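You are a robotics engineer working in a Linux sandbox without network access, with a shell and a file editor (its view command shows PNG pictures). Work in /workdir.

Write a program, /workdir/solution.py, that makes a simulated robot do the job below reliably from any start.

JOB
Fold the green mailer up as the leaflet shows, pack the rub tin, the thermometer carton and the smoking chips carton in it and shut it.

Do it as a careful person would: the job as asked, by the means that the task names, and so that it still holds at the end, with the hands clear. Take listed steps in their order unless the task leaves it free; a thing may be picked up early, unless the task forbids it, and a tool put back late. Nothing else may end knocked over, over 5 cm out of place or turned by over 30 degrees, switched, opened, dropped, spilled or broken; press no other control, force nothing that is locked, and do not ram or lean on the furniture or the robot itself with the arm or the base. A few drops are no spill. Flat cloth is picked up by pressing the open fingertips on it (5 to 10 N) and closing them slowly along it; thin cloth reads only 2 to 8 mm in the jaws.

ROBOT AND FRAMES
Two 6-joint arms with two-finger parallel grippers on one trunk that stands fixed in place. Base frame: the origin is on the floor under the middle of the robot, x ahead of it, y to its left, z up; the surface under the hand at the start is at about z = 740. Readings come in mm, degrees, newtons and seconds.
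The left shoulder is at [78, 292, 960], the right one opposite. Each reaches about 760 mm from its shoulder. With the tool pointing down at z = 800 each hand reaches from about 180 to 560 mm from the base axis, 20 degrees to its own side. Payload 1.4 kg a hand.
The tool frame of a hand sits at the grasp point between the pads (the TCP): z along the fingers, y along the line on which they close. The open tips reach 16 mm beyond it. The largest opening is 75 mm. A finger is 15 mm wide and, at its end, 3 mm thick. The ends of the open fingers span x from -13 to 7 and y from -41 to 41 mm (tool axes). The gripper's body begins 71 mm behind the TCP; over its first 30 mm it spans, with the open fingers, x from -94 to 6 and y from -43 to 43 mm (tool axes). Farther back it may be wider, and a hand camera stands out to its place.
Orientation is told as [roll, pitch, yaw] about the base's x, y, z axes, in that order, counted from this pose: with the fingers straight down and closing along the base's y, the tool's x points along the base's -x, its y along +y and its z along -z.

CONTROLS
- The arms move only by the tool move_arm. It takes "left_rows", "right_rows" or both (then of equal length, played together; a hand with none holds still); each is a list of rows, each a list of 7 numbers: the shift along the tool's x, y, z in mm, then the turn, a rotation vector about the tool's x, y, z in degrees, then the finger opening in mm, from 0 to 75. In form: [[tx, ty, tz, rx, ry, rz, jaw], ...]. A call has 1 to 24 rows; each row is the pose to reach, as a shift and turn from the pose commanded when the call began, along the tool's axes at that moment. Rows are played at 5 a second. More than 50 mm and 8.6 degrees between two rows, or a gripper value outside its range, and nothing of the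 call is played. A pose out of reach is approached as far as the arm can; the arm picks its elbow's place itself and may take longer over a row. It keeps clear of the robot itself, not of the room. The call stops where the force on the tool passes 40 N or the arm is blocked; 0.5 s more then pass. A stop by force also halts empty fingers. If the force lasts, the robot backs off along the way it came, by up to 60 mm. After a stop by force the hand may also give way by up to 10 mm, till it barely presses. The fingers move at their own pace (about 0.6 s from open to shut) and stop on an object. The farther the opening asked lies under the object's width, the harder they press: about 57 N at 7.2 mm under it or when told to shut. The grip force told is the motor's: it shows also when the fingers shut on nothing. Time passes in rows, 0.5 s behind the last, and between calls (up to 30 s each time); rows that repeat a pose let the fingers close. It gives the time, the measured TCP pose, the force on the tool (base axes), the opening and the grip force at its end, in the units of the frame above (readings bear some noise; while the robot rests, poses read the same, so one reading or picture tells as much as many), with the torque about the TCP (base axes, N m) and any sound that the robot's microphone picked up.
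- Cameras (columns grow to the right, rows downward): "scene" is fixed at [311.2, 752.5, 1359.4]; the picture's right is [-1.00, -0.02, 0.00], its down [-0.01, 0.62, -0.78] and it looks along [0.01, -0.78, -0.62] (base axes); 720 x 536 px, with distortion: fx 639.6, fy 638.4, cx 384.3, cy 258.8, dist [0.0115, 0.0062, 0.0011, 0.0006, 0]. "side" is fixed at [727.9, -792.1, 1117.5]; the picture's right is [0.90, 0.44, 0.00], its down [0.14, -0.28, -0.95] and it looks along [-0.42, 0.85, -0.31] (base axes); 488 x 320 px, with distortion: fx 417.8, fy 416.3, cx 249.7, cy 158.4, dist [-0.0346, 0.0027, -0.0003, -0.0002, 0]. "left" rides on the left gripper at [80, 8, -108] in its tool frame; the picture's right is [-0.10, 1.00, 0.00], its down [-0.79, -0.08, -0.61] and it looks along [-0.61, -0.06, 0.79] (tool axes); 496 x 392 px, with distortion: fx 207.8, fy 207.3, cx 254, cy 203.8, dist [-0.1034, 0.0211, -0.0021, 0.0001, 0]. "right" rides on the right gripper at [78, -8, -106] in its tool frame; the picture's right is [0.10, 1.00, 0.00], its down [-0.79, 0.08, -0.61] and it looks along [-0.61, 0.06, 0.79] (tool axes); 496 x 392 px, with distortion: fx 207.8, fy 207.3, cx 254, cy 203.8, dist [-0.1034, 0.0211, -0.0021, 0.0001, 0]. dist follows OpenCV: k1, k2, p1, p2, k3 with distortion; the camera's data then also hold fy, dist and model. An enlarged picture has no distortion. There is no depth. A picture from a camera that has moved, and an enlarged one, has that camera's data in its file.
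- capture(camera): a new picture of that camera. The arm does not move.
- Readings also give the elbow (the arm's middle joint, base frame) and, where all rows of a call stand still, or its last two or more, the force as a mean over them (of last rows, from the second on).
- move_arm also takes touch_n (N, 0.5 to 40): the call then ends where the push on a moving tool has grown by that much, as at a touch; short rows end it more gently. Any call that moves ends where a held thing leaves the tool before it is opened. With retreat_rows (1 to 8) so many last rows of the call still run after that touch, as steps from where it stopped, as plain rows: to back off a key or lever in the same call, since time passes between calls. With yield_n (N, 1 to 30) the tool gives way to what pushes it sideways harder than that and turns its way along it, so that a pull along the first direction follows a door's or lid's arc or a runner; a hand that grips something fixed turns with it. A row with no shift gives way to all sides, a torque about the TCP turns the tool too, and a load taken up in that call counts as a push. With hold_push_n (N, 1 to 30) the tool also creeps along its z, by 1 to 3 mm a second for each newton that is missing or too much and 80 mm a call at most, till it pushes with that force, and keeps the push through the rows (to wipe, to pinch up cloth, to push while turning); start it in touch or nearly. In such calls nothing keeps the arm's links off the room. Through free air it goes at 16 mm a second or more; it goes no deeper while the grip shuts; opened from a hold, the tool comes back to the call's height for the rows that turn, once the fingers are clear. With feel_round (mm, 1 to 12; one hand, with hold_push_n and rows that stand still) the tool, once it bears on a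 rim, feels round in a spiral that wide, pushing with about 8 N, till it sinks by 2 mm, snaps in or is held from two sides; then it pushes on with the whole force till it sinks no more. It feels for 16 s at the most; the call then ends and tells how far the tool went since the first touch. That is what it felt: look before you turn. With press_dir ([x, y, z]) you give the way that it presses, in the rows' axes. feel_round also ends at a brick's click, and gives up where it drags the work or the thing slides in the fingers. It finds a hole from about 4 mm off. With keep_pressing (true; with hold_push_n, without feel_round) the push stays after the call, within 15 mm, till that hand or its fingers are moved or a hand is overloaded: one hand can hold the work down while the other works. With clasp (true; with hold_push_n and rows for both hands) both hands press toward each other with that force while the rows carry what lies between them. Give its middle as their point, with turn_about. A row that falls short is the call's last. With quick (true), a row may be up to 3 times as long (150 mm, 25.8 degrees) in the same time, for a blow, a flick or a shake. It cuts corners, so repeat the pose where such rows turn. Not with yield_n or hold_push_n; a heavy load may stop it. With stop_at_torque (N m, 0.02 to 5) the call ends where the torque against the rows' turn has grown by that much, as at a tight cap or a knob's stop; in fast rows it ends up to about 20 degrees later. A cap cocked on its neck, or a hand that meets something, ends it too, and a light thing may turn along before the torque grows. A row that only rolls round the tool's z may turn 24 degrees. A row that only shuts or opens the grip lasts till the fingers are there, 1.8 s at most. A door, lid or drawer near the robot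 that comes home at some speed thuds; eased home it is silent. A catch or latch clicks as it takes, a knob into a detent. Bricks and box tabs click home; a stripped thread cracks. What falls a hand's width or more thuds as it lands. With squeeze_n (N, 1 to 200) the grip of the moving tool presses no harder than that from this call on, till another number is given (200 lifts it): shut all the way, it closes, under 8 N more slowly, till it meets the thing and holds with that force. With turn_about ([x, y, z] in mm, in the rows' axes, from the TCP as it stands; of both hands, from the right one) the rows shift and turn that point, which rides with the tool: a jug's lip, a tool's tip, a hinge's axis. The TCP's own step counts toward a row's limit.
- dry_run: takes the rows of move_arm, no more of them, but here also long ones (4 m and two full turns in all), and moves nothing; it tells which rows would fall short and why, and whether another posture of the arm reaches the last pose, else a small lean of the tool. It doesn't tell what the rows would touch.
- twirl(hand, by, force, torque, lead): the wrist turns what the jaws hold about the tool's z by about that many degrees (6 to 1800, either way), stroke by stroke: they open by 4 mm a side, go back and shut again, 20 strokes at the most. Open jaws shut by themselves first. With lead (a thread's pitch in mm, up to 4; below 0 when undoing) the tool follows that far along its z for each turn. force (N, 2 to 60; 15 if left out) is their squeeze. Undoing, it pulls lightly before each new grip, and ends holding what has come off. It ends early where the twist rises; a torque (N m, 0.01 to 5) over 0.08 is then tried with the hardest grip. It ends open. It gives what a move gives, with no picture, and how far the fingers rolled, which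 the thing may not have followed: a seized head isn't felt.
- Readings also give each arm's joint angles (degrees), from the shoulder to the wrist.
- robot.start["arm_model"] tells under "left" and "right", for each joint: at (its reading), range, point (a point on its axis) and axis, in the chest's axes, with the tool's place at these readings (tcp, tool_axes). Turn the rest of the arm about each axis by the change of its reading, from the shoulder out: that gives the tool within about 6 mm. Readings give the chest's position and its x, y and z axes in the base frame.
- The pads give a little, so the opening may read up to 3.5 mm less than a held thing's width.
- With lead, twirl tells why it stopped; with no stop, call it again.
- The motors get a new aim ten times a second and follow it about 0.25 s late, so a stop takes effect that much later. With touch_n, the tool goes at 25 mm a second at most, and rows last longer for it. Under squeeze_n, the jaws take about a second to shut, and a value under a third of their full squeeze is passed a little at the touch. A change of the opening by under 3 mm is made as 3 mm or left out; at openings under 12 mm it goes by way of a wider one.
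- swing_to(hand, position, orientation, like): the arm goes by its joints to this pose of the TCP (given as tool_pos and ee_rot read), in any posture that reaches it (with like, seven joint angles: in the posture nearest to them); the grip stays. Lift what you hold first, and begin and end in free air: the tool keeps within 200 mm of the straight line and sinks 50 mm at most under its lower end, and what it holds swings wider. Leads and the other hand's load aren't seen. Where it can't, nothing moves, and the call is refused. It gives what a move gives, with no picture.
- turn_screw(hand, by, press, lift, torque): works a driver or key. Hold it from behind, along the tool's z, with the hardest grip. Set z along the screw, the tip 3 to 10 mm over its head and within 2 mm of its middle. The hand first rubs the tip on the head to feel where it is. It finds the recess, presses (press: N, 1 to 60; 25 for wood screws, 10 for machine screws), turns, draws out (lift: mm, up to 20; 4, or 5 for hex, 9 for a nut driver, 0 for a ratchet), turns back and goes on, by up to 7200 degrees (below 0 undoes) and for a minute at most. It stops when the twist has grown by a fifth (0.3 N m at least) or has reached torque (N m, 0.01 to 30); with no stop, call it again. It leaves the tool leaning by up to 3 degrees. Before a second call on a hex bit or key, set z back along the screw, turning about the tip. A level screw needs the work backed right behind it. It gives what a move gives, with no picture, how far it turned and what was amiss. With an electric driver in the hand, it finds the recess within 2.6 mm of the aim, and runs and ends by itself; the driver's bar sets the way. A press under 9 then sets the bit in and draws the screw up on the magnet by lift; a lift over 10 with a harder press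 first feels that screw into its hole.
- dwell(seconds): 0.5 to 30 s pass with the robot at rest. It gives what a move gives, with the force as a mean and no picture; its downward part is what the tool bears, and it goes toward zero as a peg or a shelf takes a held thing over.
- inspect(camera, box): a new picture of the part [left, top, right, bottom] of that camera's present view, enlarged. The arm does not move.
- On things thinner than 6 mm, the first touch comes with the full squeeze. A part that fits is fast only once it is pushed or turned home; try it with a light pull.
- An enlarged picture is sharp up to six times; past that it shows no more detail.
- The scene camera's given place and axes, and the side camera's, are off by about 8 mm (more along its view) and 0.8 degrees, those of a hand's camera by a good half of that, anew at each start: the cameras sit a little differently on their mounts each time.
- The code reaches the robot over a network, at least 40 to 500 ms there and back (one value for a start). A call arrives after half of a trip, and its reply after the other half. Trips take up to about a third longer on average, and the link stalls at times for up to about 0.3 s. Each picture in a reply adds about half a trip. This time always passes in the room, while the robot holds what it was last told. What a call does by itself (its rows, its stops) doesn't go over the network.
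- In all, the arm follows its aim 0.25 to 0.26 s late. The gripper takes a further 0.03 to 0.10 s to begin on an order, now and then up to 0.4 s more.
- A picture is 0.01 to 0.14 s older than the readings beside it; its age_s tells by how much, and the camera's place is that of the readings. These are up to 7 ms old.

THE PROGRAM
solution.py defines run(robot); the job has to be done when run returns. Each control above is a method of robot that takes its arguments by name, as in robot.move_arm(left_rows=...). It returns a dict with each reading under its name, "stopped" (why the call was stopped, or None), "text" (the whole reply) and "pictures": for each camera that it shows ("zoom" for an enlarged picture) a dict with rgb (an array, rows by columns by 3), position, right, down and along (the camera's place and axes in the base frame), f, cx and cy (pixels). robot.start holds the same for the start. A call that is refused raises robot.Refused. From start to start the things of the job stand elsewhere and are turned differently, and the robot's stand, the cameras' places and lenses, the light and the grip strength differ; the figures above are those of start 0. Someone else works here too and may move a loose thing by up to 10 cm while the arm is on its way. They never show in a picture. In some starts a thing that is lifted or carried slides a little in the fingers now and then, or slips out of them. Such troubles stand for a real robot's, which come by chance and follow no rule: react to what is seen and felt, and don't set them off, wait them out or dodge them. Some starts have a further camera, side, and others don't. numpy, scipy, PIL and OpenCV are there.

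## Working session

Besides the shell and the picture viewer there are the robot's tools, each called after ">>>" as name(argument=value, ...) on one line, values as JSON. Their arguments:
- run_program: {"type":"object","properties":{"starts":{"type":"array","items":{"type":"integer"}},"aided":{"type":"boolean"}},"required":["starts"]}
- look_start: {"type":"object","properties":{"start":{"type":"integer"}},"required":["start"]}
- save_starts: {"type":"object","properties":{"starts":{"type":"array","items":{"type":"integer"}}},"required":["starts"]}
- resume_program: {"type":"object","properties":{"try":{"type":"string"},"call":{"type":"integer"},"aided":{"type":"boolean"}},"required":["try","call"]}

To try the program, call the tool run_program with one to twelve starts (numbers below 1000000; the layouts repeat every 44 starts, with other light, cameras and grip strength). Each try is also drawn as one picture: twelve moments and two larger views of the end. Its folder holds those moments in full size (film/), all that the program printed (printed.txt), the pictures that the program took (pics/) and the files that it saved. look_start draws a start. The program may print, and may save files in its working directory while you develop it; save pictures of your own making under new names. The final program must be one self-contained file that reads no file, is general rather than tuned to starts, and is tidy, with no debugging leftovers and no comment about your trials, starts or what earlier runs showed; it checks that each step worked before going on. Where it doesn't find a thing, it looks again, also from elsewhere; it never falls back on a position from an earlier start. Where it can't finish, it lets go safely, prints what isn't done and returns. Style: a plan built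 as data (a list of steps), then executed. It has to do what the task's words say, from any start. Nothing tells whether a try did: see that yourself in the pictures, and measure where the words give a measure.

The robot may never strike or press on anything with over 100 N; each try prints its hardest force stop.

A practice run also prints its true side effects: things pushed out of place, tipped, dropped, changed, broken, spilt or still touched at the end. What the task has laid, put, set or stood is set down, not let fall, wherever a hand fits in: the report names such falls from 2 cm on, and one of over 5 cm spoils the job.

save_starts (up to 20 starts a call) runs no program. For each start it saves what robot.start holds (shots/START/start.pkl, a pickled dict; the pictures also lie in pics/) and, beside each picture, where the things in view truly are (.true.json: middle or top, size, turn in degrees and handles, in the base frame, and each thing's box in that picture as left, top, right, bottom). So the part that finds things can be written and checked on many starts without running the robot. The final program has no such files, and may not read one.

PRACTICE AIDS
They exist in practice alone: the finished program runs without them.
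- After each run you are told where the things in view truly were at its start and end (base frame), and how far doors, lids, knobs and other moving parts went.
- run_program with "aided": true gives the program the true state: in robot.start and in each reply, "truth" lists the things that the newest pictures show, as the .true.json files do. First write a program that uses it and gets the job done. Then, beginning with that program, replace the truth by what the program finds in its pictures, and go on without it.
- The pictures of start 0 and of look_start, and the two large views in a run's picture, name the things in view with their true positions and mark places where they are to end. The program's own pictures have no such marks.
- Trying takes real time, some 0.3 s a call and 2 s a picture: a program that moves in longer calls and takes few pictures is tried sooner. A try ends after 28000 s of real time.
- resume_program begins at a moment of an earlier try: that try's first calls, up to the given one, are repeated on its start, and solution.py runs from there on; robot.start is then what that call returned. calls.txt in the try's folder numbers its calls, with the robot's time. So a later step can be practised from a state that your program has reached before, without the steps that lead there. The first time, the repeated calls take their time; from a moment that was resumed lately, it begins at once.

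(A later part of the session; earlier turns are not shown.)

>>> run_program(starts=[39,23,12,0,24,35], aided=true)

```text
start 39: the program ran to its end; ended at 1510 s after 846 calls; force stops 0; side effects: none; picture: runs/064_start39/film.png
truly, at the start (base frame, mm): green mailer middle [298.0, -99.0, 741.0], turned -70.0 degrees; rub tin middle [203.0, 327.0, 748.0], turned -116.0 degrees; green mailer inside top [302.0, -97.0, 743.0], turned -70.0 degrees; thermometer carton middle [269.0, -343.0, 748.0], turned -88.0 degrees; smoking chips carton middle [348.0, 167.0, 748.0], turned -97.0 degrees; green mailer right outer wall middle [342.0, -220.0, 741.0], turned to -0.0 degrees (shut 90.0, open 0.0); green mailer right wall top middle [355.0, -257.0, 741.0], turned to -0.0 degrees (shut 90.0, open 0.0); green mailer right back ear middle [417.0, -176.0, 741.0], turned to 0.0 degrees (shut 90.0, open 0.0); green mailer right front ear middle [256.0, -233.0, 741.0], turned to -0.0 degrees (shut 90.0, open 0.0); green mailer right inner wall middle [367.0, -292.0, 741.0], turned to -0.0 degrees (shut 90.0, open 0.0); green mailer left wall top middle [242.0, 60.0, 741.0], turned to -0.0 degrees (shut 90.0, open 0.0); green mailer left outer wall middle [255.0, 23.0, 741.0], turned to -0.0 degrees (shut 90.0, open 0.0); green mailer left inner wall middle [229.0, 95.0, 741.0], turned to -0.0 degrees (shut 90.0, open 0.0); green mailer left back ear middle [341.0, 36.0, 741.0], turned to 0.0 degrees (shut 90.0, open 0.0); green mailer back wall middle [380.0, -69.0, 741.0], turned to -0.0 degrees (shut 90.0, open 0.0); green mailer front wall middle [217.0, -128.0, 741.0], turned to 0.0 degrees (shut 90.0, open 0.0)
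truly, at the end (base frame, mm): green mailer middle [431.0, -1.0, 741.0], turned -54.0 degrees; rub tin middle [203.0, 327.0, 748.0], turned -116.0 degrees; green mailer inside top [434.0, 2.0, 743.0], turned -54.0 degrees; thermometer carton middle [436.0, 3.0, 751.0], turned -54.0 degrees; smoking chips carton middle [432.0, -2.0, 767.0], turned 126.0 degrees; green mailer left lid wing middle [413.0, 119.0, 862.0], turned to -7.2 degrees (shut 90.0, open 0.0); green mailer left wall top middle [378.0, 72.0, 813.0], turned to 79.8 degrees (shut 90.0, open 0.0); green mailer tuck flap middle [474.0, 30.0, 944.0], turned to -1.3 degrees (shut 90.0, open 0.0); green mailer left outer wall middle [376.0, 75.0, 777.0], turned to 89.7 degrees (shut 90.0, open 0.0); green mailer left inner wall middle [381.0, 69.0, 779.0], turned to 99.5 degrees (shut 90.0, open 0.0); green mailer lid middle [473.0, 29.0, 862.0], turned to -0.1 degrees (shut 90.0, open 0.0); green mailer right wall top middle [483.0, -74.0, 813.0], turned to 79.9 degrees (shut 90.0, open 0.0); green mailer right front ear middle [460.0, -91.0, 776.0], turned to 89.5 degrees (shut 90.0, open 0.0); green mailer right lid wing middle [538.0, -57.0, 862.0], turned to -5.7 degrees (shut 90.0, open 0.0); green mailer front wall middle [389.0, -31.0, 777.0], turned to 89.8 degrees (shut 90.0, open 0.0); green mailer right inner wall middle [481.0, -71.0, 779.0], turned to 99.4 degrees (shut 90.0, open 0.0)
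truly, parts that move: green mailer right outer wall turns from 90 (shut) to 0 (open) degrees: -0 at the start, -0.3 to 90.4 on the way, 89.7 at the end; green mailer right wall top turns from 90 (shut) to 0 (open) degrees: -0 at the start, -0.1 to 98.6 on the way, 79.9 at the end; green mailer right back ear turns from 90 (shut) to 0 (open) degrees: 0 at the start, -69.7 to 172 on the way, 89.9 at the end; green mailer right front ear turns from 90 (shut) to 0 (open) degrees: -0 at the start, -53.7 to 166.7 on the way, 89.5 at the end; green mailer right inner wall turns from 90 (shut) to 0 (open) degrees: -0 at the start, -0 to 110.2 on the way, 99.4 at the end; green mailer left wall top turns from 90 (shut) to 0 (open) degrees: -0 at the start, -0.3 to 98.9 on the way, 79.8 at the end; green mailer left outer wall turns from 90 (shut) to 0 (open) degrees: -0 at the start, -1.9 to 90.4 on the way, 89.7 at the end; green mailer left inner wall turns from 90 (shut) to 0 (open) degrees: -0 at the start, -0 to 107.9 on the way, 99.5 at the end

start 23: the program ran to its end; ended at 1592 s after 813 calls; force stops 0; side effects: none; picture: runs/064_start23/film.png
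truly, at the start (base frame, mm): green mailer middle [471.0, -160.0, 741.0], turned 88.0 degrees; rub tin middle [510.0, 183.0, 748.0], turned -180.0 degrees; green mailer inside top [467.0, -160.0, 743.0], turned 88.0 degrees; thermometer carton middle [344.0, -421.0, 748.0], turned 145.0 degrees; smoking chips carton middle [377.0, 250.0, 748.0], turned -25.0 degrees; green mailer back wall middle [384.0, -158.0, 741.0], turned to -0.0 degrees (shut 90.0, open 0.0); green mailer lid middle [299.0, -155.0, 741.0], turned to -0.0 degrees (shut 90.0, open 0.0); green mailer left lid wing middle [296.0, -263.0, 741.0], turned to 0.0 degrees (shut 90.0, open 0.0); green mailer left back ear middle [382.0, -270.0, 741.0], turned to 0.0 degrees (shut 90.0, open 0.0); green mailer tuck flap middle [217.0, -152.0, 741.0], turned to -0.0 degrees (shut 90.0, open 0.0); green mailer right lid wing middle [303.0, -47.0, 741.0], turned to 0.0 degrees (shut 90.0, open 0.0); green mailer right back ear middle [389.0, -45.0, 741.0], turned to 0.0 degrees (shut 90.0, open 0.0); green mailer left outer wall middle [467.0, -289.0, 741.0], turned to -0.0 degrees (shut 90.0, open 0.0); green mailer right inner wall middle [478.0, 45.0, 741.0], turned to -0.0 degrees (shut 90.0, open 0.0); green mailer right wall top middle [477.0, 7.0, 741.0], turned to -0.0 degrees (shut 90.0, open 0.0); green mailer left wall top middle [466.0, -328.0, 741.0], turned to -0.0 degrees (shut 90.0, open 0.0)
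truly, at the end (base frame, mm): green mailer left wall top middle [428.0, 82.0, 813.0], turned to 80.0 degrees (shut 90.0, open 0.0); green mailer right wall top middle [439.0, -98.0, 813.0], turned to 79.6 degrees (shut 90.0, open 0.0); green mailer left outer wall middle [428.0, 85.0, 777.0], turned to 89.7 degrees (shut 90.0, open 0.0); green mailer left inner wall middle [429.0, 78.0, 779.0], turned to 99.4 degrees (shut 90.0, open 0.0); green mailer right outer wall middle [439.0, -101.0, 777.0], turned to 89.7 degrees (shut 90.0, open 0.0); green mailer right lid wing middle [441.0, -87.0, 784.0], turned to 95.9 degrees (shut 90.0, open 0.0); green mailer lid middle [434.0, -8.0, 810.0], turned to 91.5 degrees (shut 90.0, open 0.0); green mailer front wall middle [382.0, -11.0, 777.0], turned to 89.3 degrees (shut 90.0, open 0.0); green mailer back wall middle [485.0, -5.0, 777.0], turned to 91.1 degrees (shut 90.0, open 0.0)
truly, parts that move: green mailer back wall turns from 90 (shut) to 0 (open) degrees: -0 at the start, -0 to 152 on the way, 91.1 at the end; green mailer lid turns from 90 (shut) to 0 (open) degrees: -0 at the start, -2.8 to 91.5 on the way, 91.5 at the end; green mailer left lid wing turns from 90 (shut) to 0 (open) degrees: 0 at the start, -23.2 to 166.7 on the way, 94.8 at the end; green mailer left back ear turns from 90 (shut) to 0 (open) degrees: 0 at the start, -40.7 to 165.7 on the way, 89.5 at the end; green mailer tuck flap turns from 90 (shut) to 0 (open) degrees: -0 at the start, -4 to 114.7 on the way, 88.1 at the end; green mailer right lid wing turns from 90 (shut) to 0 (open) degrees: 0 at the start, -25.3 to 166.5 on the way, 95.9 at the end; green mailer right back ear turns from 90 (shut) to 0 (open) degrees: 0 at the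 start, -40.7 to 164.5 on the way, 89.5 at the end; green mailer left outer wall turns from 90 (shut) to 0 (open) degrees: -0 at the start, -2.5 to 90.4 on the way, 89.7 at the end

start 12: the program ran to its end; ended at 1145 s after 692 calls; force stops 0; side effects: none; picture: runs/064_start12/film.png
truly, at the start (base frame, mm): green mailer middle [333.0, 211.0, 741.0], turned -126.0 degrees; rub tin middle [553.0, 440.0, 748.0], turned 155.0 degrees; green mailer inside top [336.0, 209.0, 743.0], turned -126.0 degrees; thermometer carton middle [495.0, -204.0, 748.0], turned -110.0 degrees; smoking chips carton middle [253.0, 457.0, 748.0], turned 98.0 degrees; green mailer left front ear middle [330.0, 353.0, 741.0], turned to -0.0 degrees (shut 90.0, open 0.0); green mailer right wall top middle [235.0, 75.0, 741.0], turned to -0.0 degrees (shut 90.0, open 0.0); green mailer right inner wall middle [213.0, 45.0, 741.0], turned to -0.0 degrees (shut 90.0, open 0.0); green mailer right outer wall middle [258.0, 107.0, 741.0], turned to -0.0 degrees (shut 90.0, open 0.0); green mailer right back ear middle [336.0, 70.0, 741.0], turned to 0.0 degrees (shut 90.0, open 0.0); green mailer left outer wall middle [409.0, 316.0, 741.0], turned to -0.0 degrees (shut 90.0, open 0.0); green mailer left wall top middle [432.0, 347.0, 741.0], turned to -0.0 degrees (shut 90.0, open 0.0); green mailer left inner wall middle [454.0, 378.0, 741.0], turned to -0.0 degrees (shut 90.0, open 0.0); green mailer front wall middle [263.0, 262.0, 741.0], turned to 0.0 degrees (shut 90.0, open 0.0); green mailer right front ear middle [198.0, 170.0, 741.0], turned to -0.0 degrees (shut 90.0, open 0.0); green mailer right lid wing middle [409.0, 23.0, 741.0], turned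 to 0.0 degrees (shut 90.0, open 0.0)
truly, at the end (base frame, mm): green mailer right wall top middle [426.0, -95.0, 813.0], turned to 79.5 degrees (shut 90.0, open 0.0); green mailer left wall top middle [422.0, 85.0, 813.0], turned to 80.0 degrees (shut 90.0, open 0.0); green mailer right outer wall middle [426.0, -98.0, 777.0], turned to 89.7 degrees (shut 90.0, open 0.0); green mailer right lid wing middle [428.0, -85.0, 784.0], turned to 93.8 degrees (shut 90.0, open 0.0); green mailer right inner wall middle [426.0, -91.0, 779.0], turned to 99.8 degrees (shut 90.0, open 0.0); green mailer left outer wall middle [422.0, 89.0, 777.0], turned to 89.7 degrees (shut 90.0, open 0.0); green mailer left inner wall middle [422.0, 82.0, 779.0], turned to 99.4 degrees (shut 90.0, open 0.0); green mailer lid middle [424.0, -5.0, 810.0], turned to 91.5 degrees (shut 90.0, open 0.0); green mailer front wall middle [372.0, -6.0, 777.0], turned to 89.3 degrees (shut 90.0, open 0.0); green mailer tuck flap middle [375.0, -6.0, 776.0], turned to 88.1 degrees (shut 90.0, open 0.0); green mailer back wall middle [475.0, -4.0, 777.0], turned to 91.1 degrees (shut 90.0, open 0.0)
truly, parts that move: green mailer left front ear turns from 90 (shut) to 0 (open) degrees: -0 at the start, -70.3 to 158.9 on the way, 89.5 at the end; green mailer right wall top turns from 90 (shut) to 0 (open) degrees: -0 at the start, -0.1 to 98.7 on the way, 79.5 at the end; green mailer right inner wall turns from 90 (shut) to 0 (open) degrees: -0 at the start, -0 to 111.3 on the way, 99.8 at the end; green mailer right outer wall turns from 90 (shut) to 0 (open) degrees: -0 at the start, -0.3 to 90.4 on the way, 89.7 at the end; green mailer right back ear turns from 90 (shut) to 0 (open) degrees: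 0 at the start, -59.2 to 171.2 on the way, 89.5 at the end; green mailer left outer wall turns from 90 (shut) to 0 (open) degrees: -0 at the start, -3.2 to 90.4 on the way, 89.7 at the end; green mailer left wall top turns from 90 (shut) to 0 (open) degrees: -0 at the start, -0.3 to 99 on the way, 80 at the end; green mailer left inner wall turns from 90 (shut) to 0 (open) degrees: -0 at the start, -0 to 107.2 on the way, 99.4 at the end

start 0: the program ran to its end; ended at 1501 s after 796 calls; force stops 0; side effects: none; picture: runs/064_start0/film.png
truly, at the start (base frame, mm): green mailer middle [237.0, -20.0, 741.0], turned -95.0 degrees; rub tin middle [345.0, 331.0, 748.0], turned 16.0 degrees; green mailer inside top [241.0, -20.0, 743.0], turned -95.0 degrees; thermometer carton middle [254.0, -349.0, 748.0], turned 124.0 degrees; smoking chips carton middle [482.0, 179.0, 748.0], turned 145.0 degrees; green mailer right back ear middle [313.0, -140.0, 741.0], turned to 0.0 degrees (shut 90.0, open 0.0); green mailer right outer wall middle [226.0, -148.0, 741.0], turned to -0.0 degrees (shut 90.0, open 0.0); green mailer right wall top middle [223.0, -187.0, 741.0], turned to -0.0 degrees (shut 90.0, open 0.0); green mailer right lid wing middle [399.0, -142.0, 741.0], turned to 0.0 degrees (shut 90.0, open 0.0); green mailer left inner wall middle [255.0, 185.0, 741.0], turned to -0.0 degrees (shut 90.0, open 0.0); green mailer left wall top middle [252.0, 147.0, 741.0], turned to -0.0 degrees (shut 90.0, open 0.0); green mailer back wall middle [324.0, -27.0, 741.0], turned to -0.0 degrees (shut 90.0, open 0.0); green mailer right inner wall middle [219.0, -225.0, 741.0], turned to -0.0 degrees (shut 90.0, open 0.0); green mailer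 left outer wall middle [248.0, 109.0, 741.0], turned to -0.0 degrees (shut 90.0, open 0.0); green mailer left back ear middle [332.0, 85.0, 741.0], turned to 0.0 degrees (shut 90.0, open 0.0); green mailer lid middle [409.0, -35.0, 741.0], turned to -0.0 degrees (shut 90.0, open 0.0)
truly, at the end (base frame, mm): green mailer right wall top middle [438.0, -92.0, 813.0], turned to 79.6 degrees (shut 90.0, open 0.0); green mailer left wall top middle [430.0, 88.0, 813.0], turned to 79.6 degrees (shut 90.0, open 0.0); green mailer right outer wall middle [438.0, -95.0, 777.0], turned to 89.7 degrees (shut 90.0, open 0.0); green mailer right inner wall middle [437.0, -88.0, 779.0], turned to 99.7 degrees (shut 90.0, open 0.0); green mailer right lid wing middle [439.0, -81.0, 784.0], turned to 95.5 degrees (shut 90.0, open 0.0); green mailer left outer wall middle [430.0, 92.0, 777.0], turned to 89.7 degrees (shut 90.0, open 0.0); green mailer left inner wall middle [430.0, 85.0, 779.0], turned to 99.7 degrees (shut 90.0, open 0.0); green mailer lid middle [434.0, -2.0, 810.0], turned to 91.5 degrees (shut 90.0, open 0.0); green mailer front wall middle [382.0, -4.0, 777.0], turned to 89.3 degrees (shut 90.0, open 0.0); green mailer tuck flap middle [385.0, -4.0, 776.0], turned to 88.1 degrees (shut 90.0, open 0.0); green mailer back wall middle [485.0, 0.0, 777.0], turned to 91.1 degrees (shut 90.0, open 0.0)
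truly, parts that move: green mailer right back ear turns from 90 (shut) to 0 (open) degrees: 0 at the start, -71.6 to 167.8 on the way, 89.5 at the end; green mailer right outer wall turns from 90 (shut) to 0 (open) degrees: -0 at the start, -0.3 to 90.4 on the way, 89.7 at the end; green mailer right wall top turns from 90 (shut) to 0 (open) degrees: -0 at the start, -0.1 to 99.2 on the way, 79.6 at the end; green mailer right lid wing turns from 90 (shut) to 0 (open) degrees: 0 at the start, -25.4 to 166.2 on the way, 95.5 at the end; green mailer left inner wall turns from 90 (shut) to 0 (open) degrees: -0 at the start, -0 to 105.9 on the way, 99.7 at the end; green mailer left wall top turns from 90 (shut) to 0 (open) degrees: -0 at the start, -0.3 to 99.2 on the way, 79.6 at the end; green mailer back wall turns from 90 (shut) to 0 (open) degrees: -0 at the start, -0 to 160.4 on the way, 91.1 at the end; green mailer right inner wall turns from 90 (shut) to 0 (open) degrees: -0 at the start, -0 to 109 on the way, 99.7 at the end

start 24: the program ran to its end; ended at 953 s after 567 calls; force stops 0; side effects: gift thermometer is still touched; picture: runs/064_start24/film.png
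truly, at the start (base frame, mm): green mailer middle [549.0, -114.0, 741.0], turned 69.0 degrees; rub tin middle [469.0, 206.0, 748.0], turned 4.0 degrees; green mailer inside top [546.0, -112.0, 743.0], turned 69.0 degrees; thermometer carton middle [534.0, -365.0, 748.0], turned -149.0 degrees; smoking chips carton middle [516.0, 309.0, 748.0], turned 35.0 degrees; green mailer left lid wing middle [351.0, -154.0, 741.0], turned to 0.0 degrees (shut 90.0, open 0.0); green mailer left back ear middle [429.0, -189.0, 741.0], turned to 0.0 degrees (shut 90.0, open 0.0); green mailer tuck flap middle [312.0, -24.0, 741.0], turned to -0.0 degrees (shut 90.0, open 0.0); green mailer lid middle [388.0, -53.0, 741.0], turned to -0.0 degrees (shut 90.0, open 0.0); green mailer back wall middle [468.0, -83.0, 741.0], turned to -0.0 degrees (shut 90.0, open 0.0); green mailer left outer wall middle [504.0, -234.0, 741.0], turned to -0.0 degrees (shut 90.0, open 0.0); green mailer left wall top middle [490.0, -271.0, 741.0], turned to -0.0 degrees (shut 90.0, open 0.0); green mailer left inner wall middle [476.0, -306.0, 741.0], turned to -0.0 degrees (shut 90.0, open 0.0); green mailer right lid wing middle [427.0, 48.0, 741.0], turned to 0.0 degrees (shut 90.0, open 0.0); green mailer right back ear middle [509.0, 22.0, 741.0], turned to 0.0 degrees (shut 90.0, open 0.0); green mailer left front ear middle [589.0, -250.0, 741.0], turned to -0.0 degrees (shut 90.0, open 0.0)
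truly, at the end (base frame, mm): green mailer middle [433.0, -2.0, 741.0], turned -127.0 degrees; rub tin middle [353.0, 378.0, 748.0], turned 91.0 degrees; thermometer carton middle [394.0, -398.0, 839.0], turned -179.0 degrees; smoking chips carton middle [456.0, 407.0, 748.0], turned 2.0 degrees; green mailer right lid wing middle [412.0, -121.0, 862.0], turned to -5.8 degrees (shut 90.0, open 0.0); green mailer left wall top middle [487.0, 70.0, 813.0], turned to 80.0 degrees (shut 90.0, open 0.0); green mailer front wall middle [392.0, 29.0, 777.0], turned to 90.1 degrees (shut 90.0, open 0.0); green mailer tuck flap middle [474.0, -33.0, 944.0], turned to -1.2 degrees (shut 90.0, open 0.0); green mailer left lid wing middle [541.0, 52.0, 862.0], turned to -6.0 degrees (shut 90.0, open 0.0); green mailer left inner wall middle [485.0, 67.0, 779.0], turned to 99.3 degrees (shut 90.0, open 0.0); green mailer left outer wall middle [489.0, 73.0, 777.0], turned to 89.7 degrees (shut 90.0, open 0.0); green mailer right wall top middle [379.0, -74.0, 813.0], turned to 79.7 degrees (shut 90.0, open 0.0); green mailer right outer wall middle [377.0, -77.0, 777.0], turned to 89.7 degrees (shut 90.0, open 0.0); green mailer right inner wall middle [381.0, -71.0, 779.0], turned to 99.7 degrees (shut 90.0, open 0.0); green mailer lid middle [474.0, -33.0, 862.0], turned to 0.7 degrees (shut 90.0, open 0.0); green mailer back wall middle [474.0, -33.0, 777.0], turned to 89.6 degrees (shut 90.0, open 0.0)
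truly, parts that move: green mailer left lid wing turns from 90 (shut) to 0 (open) degrees: 0 at the start, -23.8 to 0.3 on the way, -6 at the end; green mailer left back ear turns from 90 (shut) to 0 (open) degrees: 0 at the start, -41.3 to 169.5 on the way, 89.5 at the end; green mailer tuck flap turns from 90 (shut) to 0 (open) degrees: -0 at the start, -4.3 to 0.6 on the way, -1.2 at the end; green mailer lid turns from 90 (shut) to 0 (open) degrees: -0 at the start, -0 to 9.1 on the way, 0.7 at the end; green mailer back wall turns from 90 (shut) to 0 (open) degrees: -0 at the start, -0 to 152.2 on the way, 89.6 at the end; green mailer left outer wall turns from 90 (shut) to 0 (open) degrees: -0 at the start, -0.3 to 90.4 on the way, 89.7 at the end; green mailer left wall top turns from 90 (shut) to 0 (open) degrees: -0 at the start, -0.3 to 99.1 on the way, 80 at the end; green mailer left inner wall turns from 90 (shut) to 0 (open) degrees: -0 at the start, -0 to 100.3 on the way, 99.3 at the end

start 35: the program ran to its end; ended at 294 s after 228 calls; force stops 0; side effects: none; picture: runs/064_start35/film.png
truly, at the start (base frame, mm): green mailer middle [547.0, -136.0, 741.0], turned 109.0 degrees; rub tin middle [639.0, 146.0, 748.0], turned 28.0 degrees; green mailer inside top [543.0, -137.0, 743.0], turned 109.0 degrees; thermometer carton middle [445.0, -385.0, 748.0], turned -22.0 degrees; smoking chips carton middle [404.0, 158.0, 748.0], turned 112.0 degrees; green mailer tuck flap middle [306.0, -218.0, 741.0], turned to -0.0 degrees (shut 90.0, open 0.0); green mailer lid middle [383.0, -192.0, 741.0], turned to -0.0 degrees (shut 90.0, open 0.0); green mailer left lid wing middle [419.0, -294.0, 741.0], turned to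 0.0 degrees (shut 90.0, open 0.0); green mailer right lid wing middle [349.0, -89.0, 741.0], turned to 0.0 degrees (shut 90.0, open 0.0); green mailer back wall middle [464.0, -164.0, 741.0], turned to -0.0 degrees (shut 90.0, open 0.0); green mailer left back ear middle [502.0, -270.0, 741.0], turned to 0.0 degrees (shut 90.0, open 0.0); green mailer right back ear middle [429.0, -57.0, 741.0], turned to 0.0 degrees (shut 90.0, open 0.0); green mailer left outer wall middle [588.0, -258.0, 741.0], turned to -0.0 degrees (shut 90.0, open 0.0); control knob middle [545.0, 538.0, 756.0], turned -65.0 degrees; green mailer right outer wall middle [505.0, -14.0, 741.0], turned to -0.0 degrees (shut 90.0, open 0.0); green mailer left wall top middle [601.0, -295.0, 741.0], turned to -0.0 degrees (shut 90.0, open 0.0)
truly, at the end (base frame, mm): green mailer middle [547.0, -136.0, 741.0], turned 109.0 degrees; rub tin middle [639.0, 146.0, 748.0], turned 28.0 degrees; green mailer inside top [543.0, -137.0, 743.0], turned 109.0 degrees; thermometer carton middle [392.0, -404.0, 748.0], turned 0.0 degrees; smoking chips carton middle [355.0, 379.0, 748.0], turned 91.0 degrees; green mailer tuck flap middle [306.0, -218.0, 741.0], turned to -0.0 degrees (shut 90.0, open 0.0); green mailer lid middle [383.0, -192.0, 741.0], turned to -0.0 degrees (shut 90.0, open 0.0); green mailer left lid wing middle [419.0, -294.0, 741.0], turned to 0.0 degrees (shut 90.0, open 0.0); green mailer right lid wing middle [349.0, -89.0, 741.0], turned to 0.0 degrees (shut 90.0, open 0.0); green mailer back wall middle [464.0, -164.0, 741.0], turned to -0.0 degrees (shut 90.0, open 0.0); green mailer left back ear middle [502.0, -270.0, 741.0], turned to 0.0 degrees (shut 90.0, open 0.0);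 green mailer right back ear middle [429.0, -57.0, 741.0], turned to 0.0 degrees (shut 90.0, open 0.0); green mailer right inner wall middle [480.0, 59.0, 741.0], turned to -0.0 degrees (shut 90.0, open 0.0); green mailer right wall top middle [493.0, 23.0, 741.0], turned to -0.0 degrees (shut 90.0, open 0.0); green mailer left outer wall middle [588.0, -258.0, 741.0], turned to -0.0 degrees (shut 90.0, open 0.0); green mailer right outer wall middle [505.0, -14.0, 741.0], turned to -0.0 degrees (shut 90.0, open 0.0)
truly, parts that move: green mailer tuck flap turns from 90 (shut) to 0 (open) degrees: -0 at the start, -0 to -0 on the way, -0 at the end; green mailer lid turns from 90 (shut) to 0 (open) degrees: -0 at the start, -0 to -0 on the way, -0 at the end; green mailer left lid wing turns from 90 (shut) to 0 (open) degrees: 0 at the start, 0 to 0 on the way, 0 at the end; green mailer right lid wing turns from 90 (shut) to 0 (open) degrees: 0 at the start, 0 to 0 on the way, 0 at the end; green mailer back wall turns from 90 (shut) to 0 (open) degrees: -0 at the start, -0 to -0 on the way, -0 at the end; green mailer left back ear turns from 90 (shut) to 0 (open) degrees: 0 at the start, 0 to 0 on the way, 0 at the end; green mailer right back ear turns from 90 (shut) to 0 (open) degrees: 0 at the start, 0 to 0 on the way, 0 at the end; green mailer left outer wall turns from 90 (shut) to 0 (open) degrees: -0 at the start, -0 to -0 on the way, -0 at the end
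```

```bash
cd /workdir && for s in 39 23 12 0 24 35; do echo "== $s"; grep -E "TROUBLE|STOP|CRASH|FAILED|Error|thud|settle" runs/064_start$s/log.txt | cut -c1-190 | head -12; done; tail -14 runs/064_start24/log.txt | cut -c1-150
```

```text
== 39
  STOP stopped in row 7 (left hand): the arm was blocked (forearm on something outside); the commanded pose is now the measured one
  TROUBLE stopped in row 7 (left hand): the arm was blocked (forearm on something outside); the commanded pose is now the measured one {}
  TROUBLE the rub tin does not keep its place {}
  TROUBLE the rub tin does not keep its place {}
  TROUBLE the rub tin does not keep its place {}
  TROUBLE the rub tin does not keep its place {}
FAILED pack the rub tin {x=431 yaw=-54 row=90 rwt=80 rbe=90 rfe=90 riw=99 lwt=80 low=90 liw=100 lbe=90 bw=90 fw=90 rlw=-6 llw=-7 lfe=90}
== 23
  STOP stopped in row 11 (right hand): the held thing left the tool; the commanded pose is now the measured one
== 12
== 0
  TROUBLE the right side did not lock {x=423 y=-2}
  STOP stopped in row 4 (right hand): the held thing left the tool; the commanded pose is now the measured one
  STOP stopped in row 7 (right hand): the held thing left the tool; the commanded pose is now the measured one
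== 24
CRASH ~~~~~~~~~~^^^^^^^^^^^^^^^^^^
TypeError: unsupported operand type(s) for -: 'NoneType' and 'float'
== 35
  TROUBLE the rub tin does not keep its place {}
  TROUBLE the rub tin does not keep its place {}
  TROUBLE the rub tin does not keep its place {}
FAILED clear the blank's way {x=547 y=-136 yaw=109}
  File "solution.py", line 2139, in lay_in_box
    come_over(rig, hand, [over(195, -35, 115), over(130, -25, 95)], step=25, turn=6, hold=3, carrying=True)
    ~~~~~~~~~^^^^^^^^^^^^^^^^^^^^^^^^^^^^^^^^^^^^^^^^^^^^^^^^^^^^^^^^^^^^^^^^^^^^^^^^^^^^^^^^^^^^^^^^^^^^^^
  File "solution.py", line 1946, in come_over
    there, on = [cost(start, T) for T in vias], [cost(T, end) for T in vias]
                 ~~~~^^^^^^^^^^
  File "solution.py", line 1938, in cost
    misfits = sum(not fits(rig, hand, rig.from_base(Way(T)), 2) for T in poses_between(hand, A, B, 25, 10))
                                                                         ~~~~~~~~~~~~~^^^^^^^^^^^^^^^^^^^^
  File "solution.py", line 656, in poses_between
    change = q - inverse(hand, start)
             ~~^~~~~~~~~~~~~~~~~~~~~~
TypeError: unsupported operand type(s) for -: 'NoneType' and 'float'
```

```bash
cd /workdir && wc -l p/*.py && cat p/g_things.py
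```

```text
   165 p/a_geom.py
   106 p/b_model.py
   329 p/c_vision.py
   335 p/d_rig.py
    95 p/e_setup.py
   583 p/f_fold.py
   218 p/g_lid.py
   340 p/g_things.py
    72 p/h_plan.py
    64 p/z_dev.py
  2307 total
# ---------------------------------------------------------------- handling the things

HAND_POINTS = np.array([[x, s * y, z] for s in (-1, 1) for x, y, z in (
    (-95, 60, -60), (-45, 60, -60), (7, 60, -60), (-95, 43, -100), (55, 15, -120), (100, 19, -108),
    (100, 19, -130), (0, 40, 16))])
HELD_POINTS = 65 * np.array([(*cs(angle), -0.1) for angle in range(0, 360, 45)])
TABLE_SIDE = 432.0  # things are set down no farther out than this, or than they lay


def patch(xs, ys):
    return np.array([(x, y, 0) for x in np.arange(xs[0], xs[1] + 1, 10.0) for y in np.arange(ys[0], ys[1] + 1, 10.0)])


BLANK_PATCH = np.array([p for p in patch((-240, 240), (-120, 290))
                        if cv2.pointPolygonTest(BLANK.astype(np.float32), p[:2], False) >= 0]
                       + [(x, y, 0) for x, y in BLANK_POINTS[::6]])


def footprint(name, count=7):
    length, width, _ = THINGS[name].size
    return np.array([(x * length / 2, y * width / 2, 0)
                     for x in np.linspace(-1, 1, count) for y in np.linspace(-1, 1, count // 2)])


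def gap_to(room, name, places):
    """How far the thing, at each of these places, is from the room (a tree of points on the table)."""
    points = footprint(name)
    return room.query(np.array([apply(place, points) for place in places]), distance_upper_bound=60)[0].min(1)


def other_things(rig, name):
    return np.vstack([apply(rig.things[other], footprint(other, 21)) if other != name and other not in rig.packed
                      else np.zeros((1, 3)) for other in THINGS])


def room_to_slide(rig):
    return np.vstack([apply(B, BLANK_PATCH) for B in sliding_path(rig, place_for(rig, FLAT_PLACE))])


def room_to_fold(rig):
    """What the blank and the low parts of the hands sweep over while the mailer is folded."""
    first, last = place_for(rig, WORK_PLACE if walls_begun(rig) else FLAT_PLACE), place_for(rig, WORK_PLACE)
    blank = BLANK_PATCH[BLANK_PATCH[:, 1] < 60] if walls_begun(rig) else BLANK_PATCH
    room = [apply(between(first, last, t), blank) for t in np.linspace(0, 1, 6)]
    room += [apply(last, patch((-355, 355), (-15, 115)))]
    return np.vstack(room if walls_begun(rig) else room + [apply(first, patch((50, 240), (0, 310)))])


def wrist_motor(hand, q):
    """Points round the end of the motor that stands out from the wrist, away from the shoulder."""
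    origin, axis = chain(hand, q)[1][4]
    out = axis * HANDS[hand]
    return np.array([origin + 105 * out + 37 * rot(out, a) @ chain(hand, q)[1][3][1] for a in range(0, 360, 90)])


def fits(rig, hand, way, margin=7):
    """Whether the arm reaches a way, with the hand clear of the robot's shelf and of the standing box."""
    q = rig.joints_for(hand, way)
    if joint_room(q) <= margin:
        return False
    points = np.vstack([apply(way.T, HAND_POINTS), apply(inv(rig.box), wrist_motor(hand, q)),
                        apply(way.T, HEEL) + HELD_POINTS * bool(rig.held)])
    ahead, _, height = apply(rig.box, points).T
    x, y, z = points.T
    at_shelf = (ahead < 175 + margin) & (height < TABLE + 138 + margin)
    at_walls = (np.abs(x) < 110 + margin) & (np.abs(y) < 65 + margin) & (z < 80)
    at_lid = (np.abs(x) < 150 + margin) & (np.abs(y - 60) < 25 + margin) & (z < 250)
    return not (at_shelf.any() or walls_begun(rig) and (at_walls | at_lid).any())


@dataclass
class Grasp:
    """The fingers across a thing's width, tilted along it so that the hand's body rises."""
    hand: str
    tilt: float
    turned_round: bool
    off_centre: float = 0.0  # by how much the thing's middle lies beyond the fingers

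    def at(self, rig, place, up=0.0):
        """The way for the thing to be at this place of the base frame, or that far above it."""
        P = place @ pose([0, 0, up], rot("z", 180 * self.turned_round))
        return rig.from_base(placed(apply(P, [-6 - self.off_centre, 0, 6.5]), P[:3, :3] @ leaning(self.tilt, 0, 0), HEEL))

    def fits(self, rig, place, heights=(0, 60)):
        return all(fits(rig, self.hand, self.at(rig, place, up)) for up in heights)


def hand_for(place):
    return "left" if place[1, 3] > 0 else "right"


def grasp_for(rig, name, place):
    """A way to grip the thing at this place, or None."""
    beside = apply(place, [[0, s * (THINGS[name].size[1] / 2 + 10), 0] for s in (-1, 1)])
    if cKDTree(other_things(rig, name)).query(beside)[0].min() < 12:
        return None
    grasps = (Grasp(hand_for(place), tilt, turned_round) for tilt in (10, 20, 30) for turned_round in (False, True))
    return next((grasp for grasp in grasps if grasp.fits(rig, place, (0, 100))), None)


def come_over(rig, hand, ways, **options):
    """Goes to ways over the table, by a detour if the box or a joint's stop is in the straight way."""
    start, end = rig.tool(hand), rig.box @ ways[0].T
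    blocked = 1000

    def cost(A, B):
        misfits = sum(not fits(rig, hand, rig.from_base(Way(T)), 2) for T in poses_between(hand, A, B, 25, 10))
        return blocked * misfits + np.dot(apart(A, B), (1, 2))

    detour = []
    if cost(start, end) > blocked:
        vias = [pose([x, y * HANDS[hand], TABLE + 160], R) for x, y, R in product(
            range(240, 570, 80), (170, 260, 350), (start[:3, :3], end[:3, :3], aimed(0, 20, 0)))]
        vias = [T for T in vias if fits(rig, hand, rig.from_base(Way(T)))]
        there, on = [cost(start, T) for T in vias], [cost(T, end) for T in vias]
        pairs = sorted(product(range(len(vias)), repeat=2),
                       key=lambda p: there[p[0]] + np.dot(apart(vias[p[0]], vias[p[1]]), (1, 2)) + on[p[1]])
        detour = next([vias[i], vias[j]] for i, j in pairs if cost(vias[i], vias[j]) < blocked)
        #D log("  detour", *[ints(T[:2, 3]) for T in detour], int(cost(start, detour[0]) // 1000), int(cost(detour[1], end) // 1000))
    rig.go(hand, [rig.from_base(Way(T)) for T in detour] + ways, **options)


def look_at_thing(rig, hand, name, floor=TABLE):
    found = find_thing(rig.view(hand), THINGS[name], floor)
    #D log("  near", name[:3], found and round(found[0], 1), found and thing_error(name, found[1]), tell())
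    return found and found[1]


def sight(rig, hand, name):
    """Measures a thing's place from close by, and tells whether it was where it was thought to be."""
    before, place = rig.things[name], look_at_thing(rig, hand, name)
    if place is None:
        overlook(rig, [name])
        return False
    turn = wrapped(yaw_of(place) - yaw_of(before), 180)
    rig.things[name] = on_table(*place[:2, 3], yaw_of(before) + turn)
    return apart(before, place)[0] < 12 and abs(turn) < 8


def nudges(rig, name):
    """Pairs of ways that slide a thing under a fingertip to a place where it can be gripped."""
    start, hand = rig.things[name], hand_for(rig.things[name])
    blank = apply(rig.box, BLANK_PATCH[np.abs(BLANK_PATCH).max(1) < 110] if walls_begun(rig) else BLANK_PATCH)
    outward = from_shoulder(hand, start[:3, 3])[1]
    leans = [(outward, tilt, 0) for tilt in (0, 20, 38)] + [(180, tilt, 0) for tilt in (20, 30)]
    for room in (cKDTree(np.vstack([blank, other_things(rig, name)])), cKDTree(blank)):
        for distance, heading in product(range(55, 200, 30), range(0, 360, 20)):
            path = [shifted(start, np.r_[cs(heading), 0] * d) for d in np.linspace(0, distance, 9)]
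            gaps, (x, y, _) = gap_to(room, name, path), path[-1][:3, 3]
            if (gaps.min() < min(gaps[0], 12) or x < rig.free_from or abs(y) > max(400, abs(start[1, 3]) - 20)
                    or not all(grasp_for(rig, name, place) for place in path[-2:])):
                continue
            for lean in leans:
                ways = [rig.from_base(placed(apply(place, [0, 0, THINGS[name].size[2] + 1.5]), aimed(*lean)))
                        for place in (start, path[-1])]
                if all(fits(rig, hand, way.moved(0, 0, up)) for way in ways for up in (0, 110)):
                    yield ways, path[-1]


def nudge(rig, name):
    hand = hand_for(rig.things[name])
    ways, end = next(nudges(rig, name), (None, None))
    if ways is None:
        raise Trouble(f"no hand gets at the {name}")
    come_over(rig, hand, [ways[0].moved(0, 0, 110), ways[0].moved(0, 0, 60)], jaw=75, hold=3)
    before = rig.things[name]
    if not sight(rig, hand, name):
        return
    ways = [way.moved(*(rig.things[name][:3, 3] - before[:3, 3]) @ rig.box[:3, :3]) for way in ways]
    rig.go(hand, rig.goal[hand], jaw=0, squeeze_n=20)
    count = int(apart(ways[0].T, ways[1].T)[0] / 14) + 2
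    drag(rig, 5, **{hand: [Way(between(ways[0].T, ways[1].T, t)) for t in np.linspace(0, 1, count)]})
    lift(rig, hand, up=60)
    rig.go(hand, rig.goal[hand], jaw=75, hold=3)
    rig.things[name] = end
    sight(rig, hand, name)


def check_hold(rig, hand, name):
    if abs(rig.width(hand) + 1 - THINGS[name].size[1]) > 4.5:
        raise Trouble(f"the {name} is not in the fingers")


def as_held(rig, name, grasp):
    """The grasp as the hand's camera sees it: the thing may be anywhere along its length in the fingers."""
    check_hold(rig, grasp.hand, name)
    view, place = rig.view(grasp.hand), on_table(400, 0, 0)
    view.T = rig.box @ Grasp(grasp.hand, grasp.tilt, False).at(rig, place, 1).T @ rig.mount[grasp.hand]
    found = find_thing(view, THINGS[name])
    #D log("  held", found and ints([found[0], *(found[1] - place)[:2, 3]]), grasp.tilt, tell())
    return grasp if found is None else replace(grasp, off_centre=found[1][0, 3] - place[0, 3])


def take(rig, name):
    """Grips a thing where it lies and lifts it."""
    for _ in range(7):
        grasp = grasp_for(rig, name, rig.things[name])
        if grasp is None:
            nudge(rig, name)
            continue
        hand = grasp.hand
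        come_over(rig, hand, [grasp.at(rig, rig.things[name], up) for up in (100, 50)], jaw=75, hold=3)
        if sight(rig, hand, name):
            break
    else:
        raise Trouble(f"the {name} does not keep its place")
    place, width = rig.things[name], THINGS[name].size[1]
    rig.go(hand, grasp.at(rig, place, 18), jaw=min(75, width + 20))
    rig.exactly(hand, grasp.at(rig, place, 1))
    rig.go(hand, rig.goal[hand], jaw=width - 10, squeeze_n=12, hold=6)
    #D trace(rig, "gripped", hand)
    check_hold(rig, hand, name)
    rig.held = name, grasp
    rig.go(hand, [grasp.at(rig, place, 10), grasp.at(rig, place, 40)], step=15, hold=1, carrying=True)
    return as_held(rig, name, grasp)


def set_down(rig, hand, name, way, up):
    """Lowers a held thing onto its place, lets it go and rises."""
    rig.go(hand, way.moved(0, 0, 8), step=15, carrying=True)
    check_hold(rig, hand, name)
    rig.go(hand, way.pressing(2), step=4, hold=2, carrying=True)
    #D trace(rig, "down", hand)
    rig.go(hand, way.pressing(1), jaw=THINGS[name].size[1] + 7, hold=3)
    rig.held = None
    rig.go(hand, [way.moved(0, 0, 20), way.moved(0, 0, up)], step=20)


def put_back(rig):
    """Returns a thing that is still in the fingers to where it was taken from."""
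    (name, grasp), rig.held = rig.held, None
    check_hold(rig, grasp.hand, name)
    here = rig.now(grasp.hand)
    rig.go(grasp.hand, here.moved(0, 0, max(0, 105 - here.T[2, 3])), step=15, carrying=True)
    come_over(rig, grasp.hand, [grasp.at(rig, rig.things[name], up) for up in (95, 40)], step=25, turn=6, carrying=True)
    set_down(rig, grasp.hand, name, grasp.at(rig, rig.things[name]), 60)


def place_aside(rig, name, grasp, rooms):
    """The best place on the table for a held thing: clear of the first room, and if it can be, of the others."""
    def extent(place):
        return np.abs(apply(place, footprint(name))[:, 1]).max()

    side = max(TABLE_SIDE, extent(rig.things[name]) - 5)
    places = [on_table(x, HANDS[grasp.hand] * y, yaw) for x, y, yaw in product(
        np.arange(rig.free_from, rig.free_to - 60, 12), np.arange(side - 27, 120, -12), range(0, 180, 45))]
    places = [place for place in places if extent(place) <= side + 2]
    apart_from_things = gap_to(cKDTree(other_things(rig, name)), name, places)
    gaps = [gap_to(cKDTree(room), name, places) for room in rooms]
    off_best_reach = np.abs([from_shoulder(grasp.hand, place[:3, 3])[0] - 350 for place in places])
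    merit = (100 * np.minimum(apart_from_things, 24) + 20 * np.minimum(gaps[0], 18) + 5 * np.minimum(np.min(gaps, 0), 18)
             + np.minimum(np.min(gaps, 0), 30) - off_best_reach / 20)
    for index in np.argsort(-merit):
        for place in (places[index], places[index] @ pose([0, 0, 0], rot("z", 180))):
            if grasp.fits(rig, place, (0, 100)):
                return place
    return rig.things[name]


def clear_away(rig, *rooms):
    """Sets aside the things that lie in the first of these rooms, which the next steps need."""
    rooms = [room(rig) for room in rooms]
    needed = cKDTree(rooms[0])
    for _ in range(6):
        overlook(rig, list(THINGS))
        gaps = {name: gap_to(needed, name, [place])[0] for name, place in rig.things.items()}
        in_way = [name for name in THINGS if gaps[name] < 10]
        if not in_way:
            return
        name = min(in_way, key=lambda n: grasp_for(rig, n, rig.things[n]) is None)
        grasp = take(rig, name)
        place = place_aside(rig, name, grasp, rooms)
        come_over(rig, grasp.hand, [grasp.at(rig, place, 40)], step=25, turn=6, carrying=True)
        set_down(rig, grasp.hand, name, grasp.at(rig, place), 60)
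        rig.things[name] = place
    if min(gaps.values()) < 5:
        raise Trouble("there is no room for the things beside the mailer")


def lies_in_box(rig, name, floor):
    """Looks into the box from above: whether the thing lies level in it at this height."""
    hand, axes = "left" if turn_of(rig.box) > 0 else "right", leaning(-5, 6, 180)
    beside, place = placed([170, -40, 150], axes, HEEL), None
    if rig.now(hand).T[2, 3] > 200:
        rig.as_right(hand, beside)
    for point in ([0, -20, 115], [25, -25, 150]):
        if place is None:
            rig.as_right(hand, [placed(point, axes, HEEL), placed(point, axes, HEEL).opened(75)], hold=3)
            place = look_at_thing(rig, hand, name, TABLE + floor)
    rig.as_right(hand, beside)
    park(rig, hand)
    return place is not None and (np.abs(apply(inv(rig.box) @ place, footprint(name))[:, :2]) < [88, 52]).all()


def lay_in_box(rig, name, floor):
    """The box is turned so that the arm comes in along the lid, which its wrist would meet otherwise."""
    hand = hand_for(rig.things[name])
    centre_box(rig, 38 * HANDS[hand])
    grasp = take(rig, name)
    if grasp.hand != hand:
        raise Trouble(f"the {name} has changed sides")

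    def over(x, y, z):
        R = rot("x", 6) @ rot("z", 180 * ((hand == "right") != grasp.turned_round))
        return grasp.at(rig, rig.box @ pose([-HANDS[hand] * x, y, z], R))

    rig.go(hand, rig.goal[hand].moved(0, 0, 55), step=25, carrying=True)
    come_over(rig, hand, [over(195, -35, 115), over(130, -25, 95)], step=25, turn=6, hold=3, carrying=True)
    rig.look(*HANDS, slack=(10, 3), back=2, lid=3)
    rig.go(hand, over(0, -12, 92), step=25, hold=3, carrying=True)
    grasp = as_held(rig, name, grasp)
    y = 27 - THINGS[name].size[1] / 2  # the rear finger just clears the lid
    rig.exactly(hand, over(0, y, 80), axes=(1, 1, 0))
    correction = rig.goal[hand].T[:3, 3] - over(0, y, 80).T[:3, 3]
    set_down(rig, hand, name, over(0, y, floor + 1).moved(*correction), 85 - floor)


def pack(rig, name):
    """Lays a thing in the box, on those that are there."""
    floor = 3 + sum(THINGS[below].size[2] for below in rig.packed)
    again, rig.begun = rig.begun == name, name
    look_at_lid(rig)
    if not (again and lies_in_box(rig, name, floor)):
        if again:
            overlook(rig, [name])
        lay_in_box(rig, name, floor)
        if not lies_in_box(rig, name, floor):
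            raise Trouble(f"the {name} does not lie in the box")
    rig.packed.append(name)


def face_box(rig):
    look_at_lid(rig)
    centre_box(rig)


def stand_back(rig):
    raise_hands(rig, *HANDS)
```

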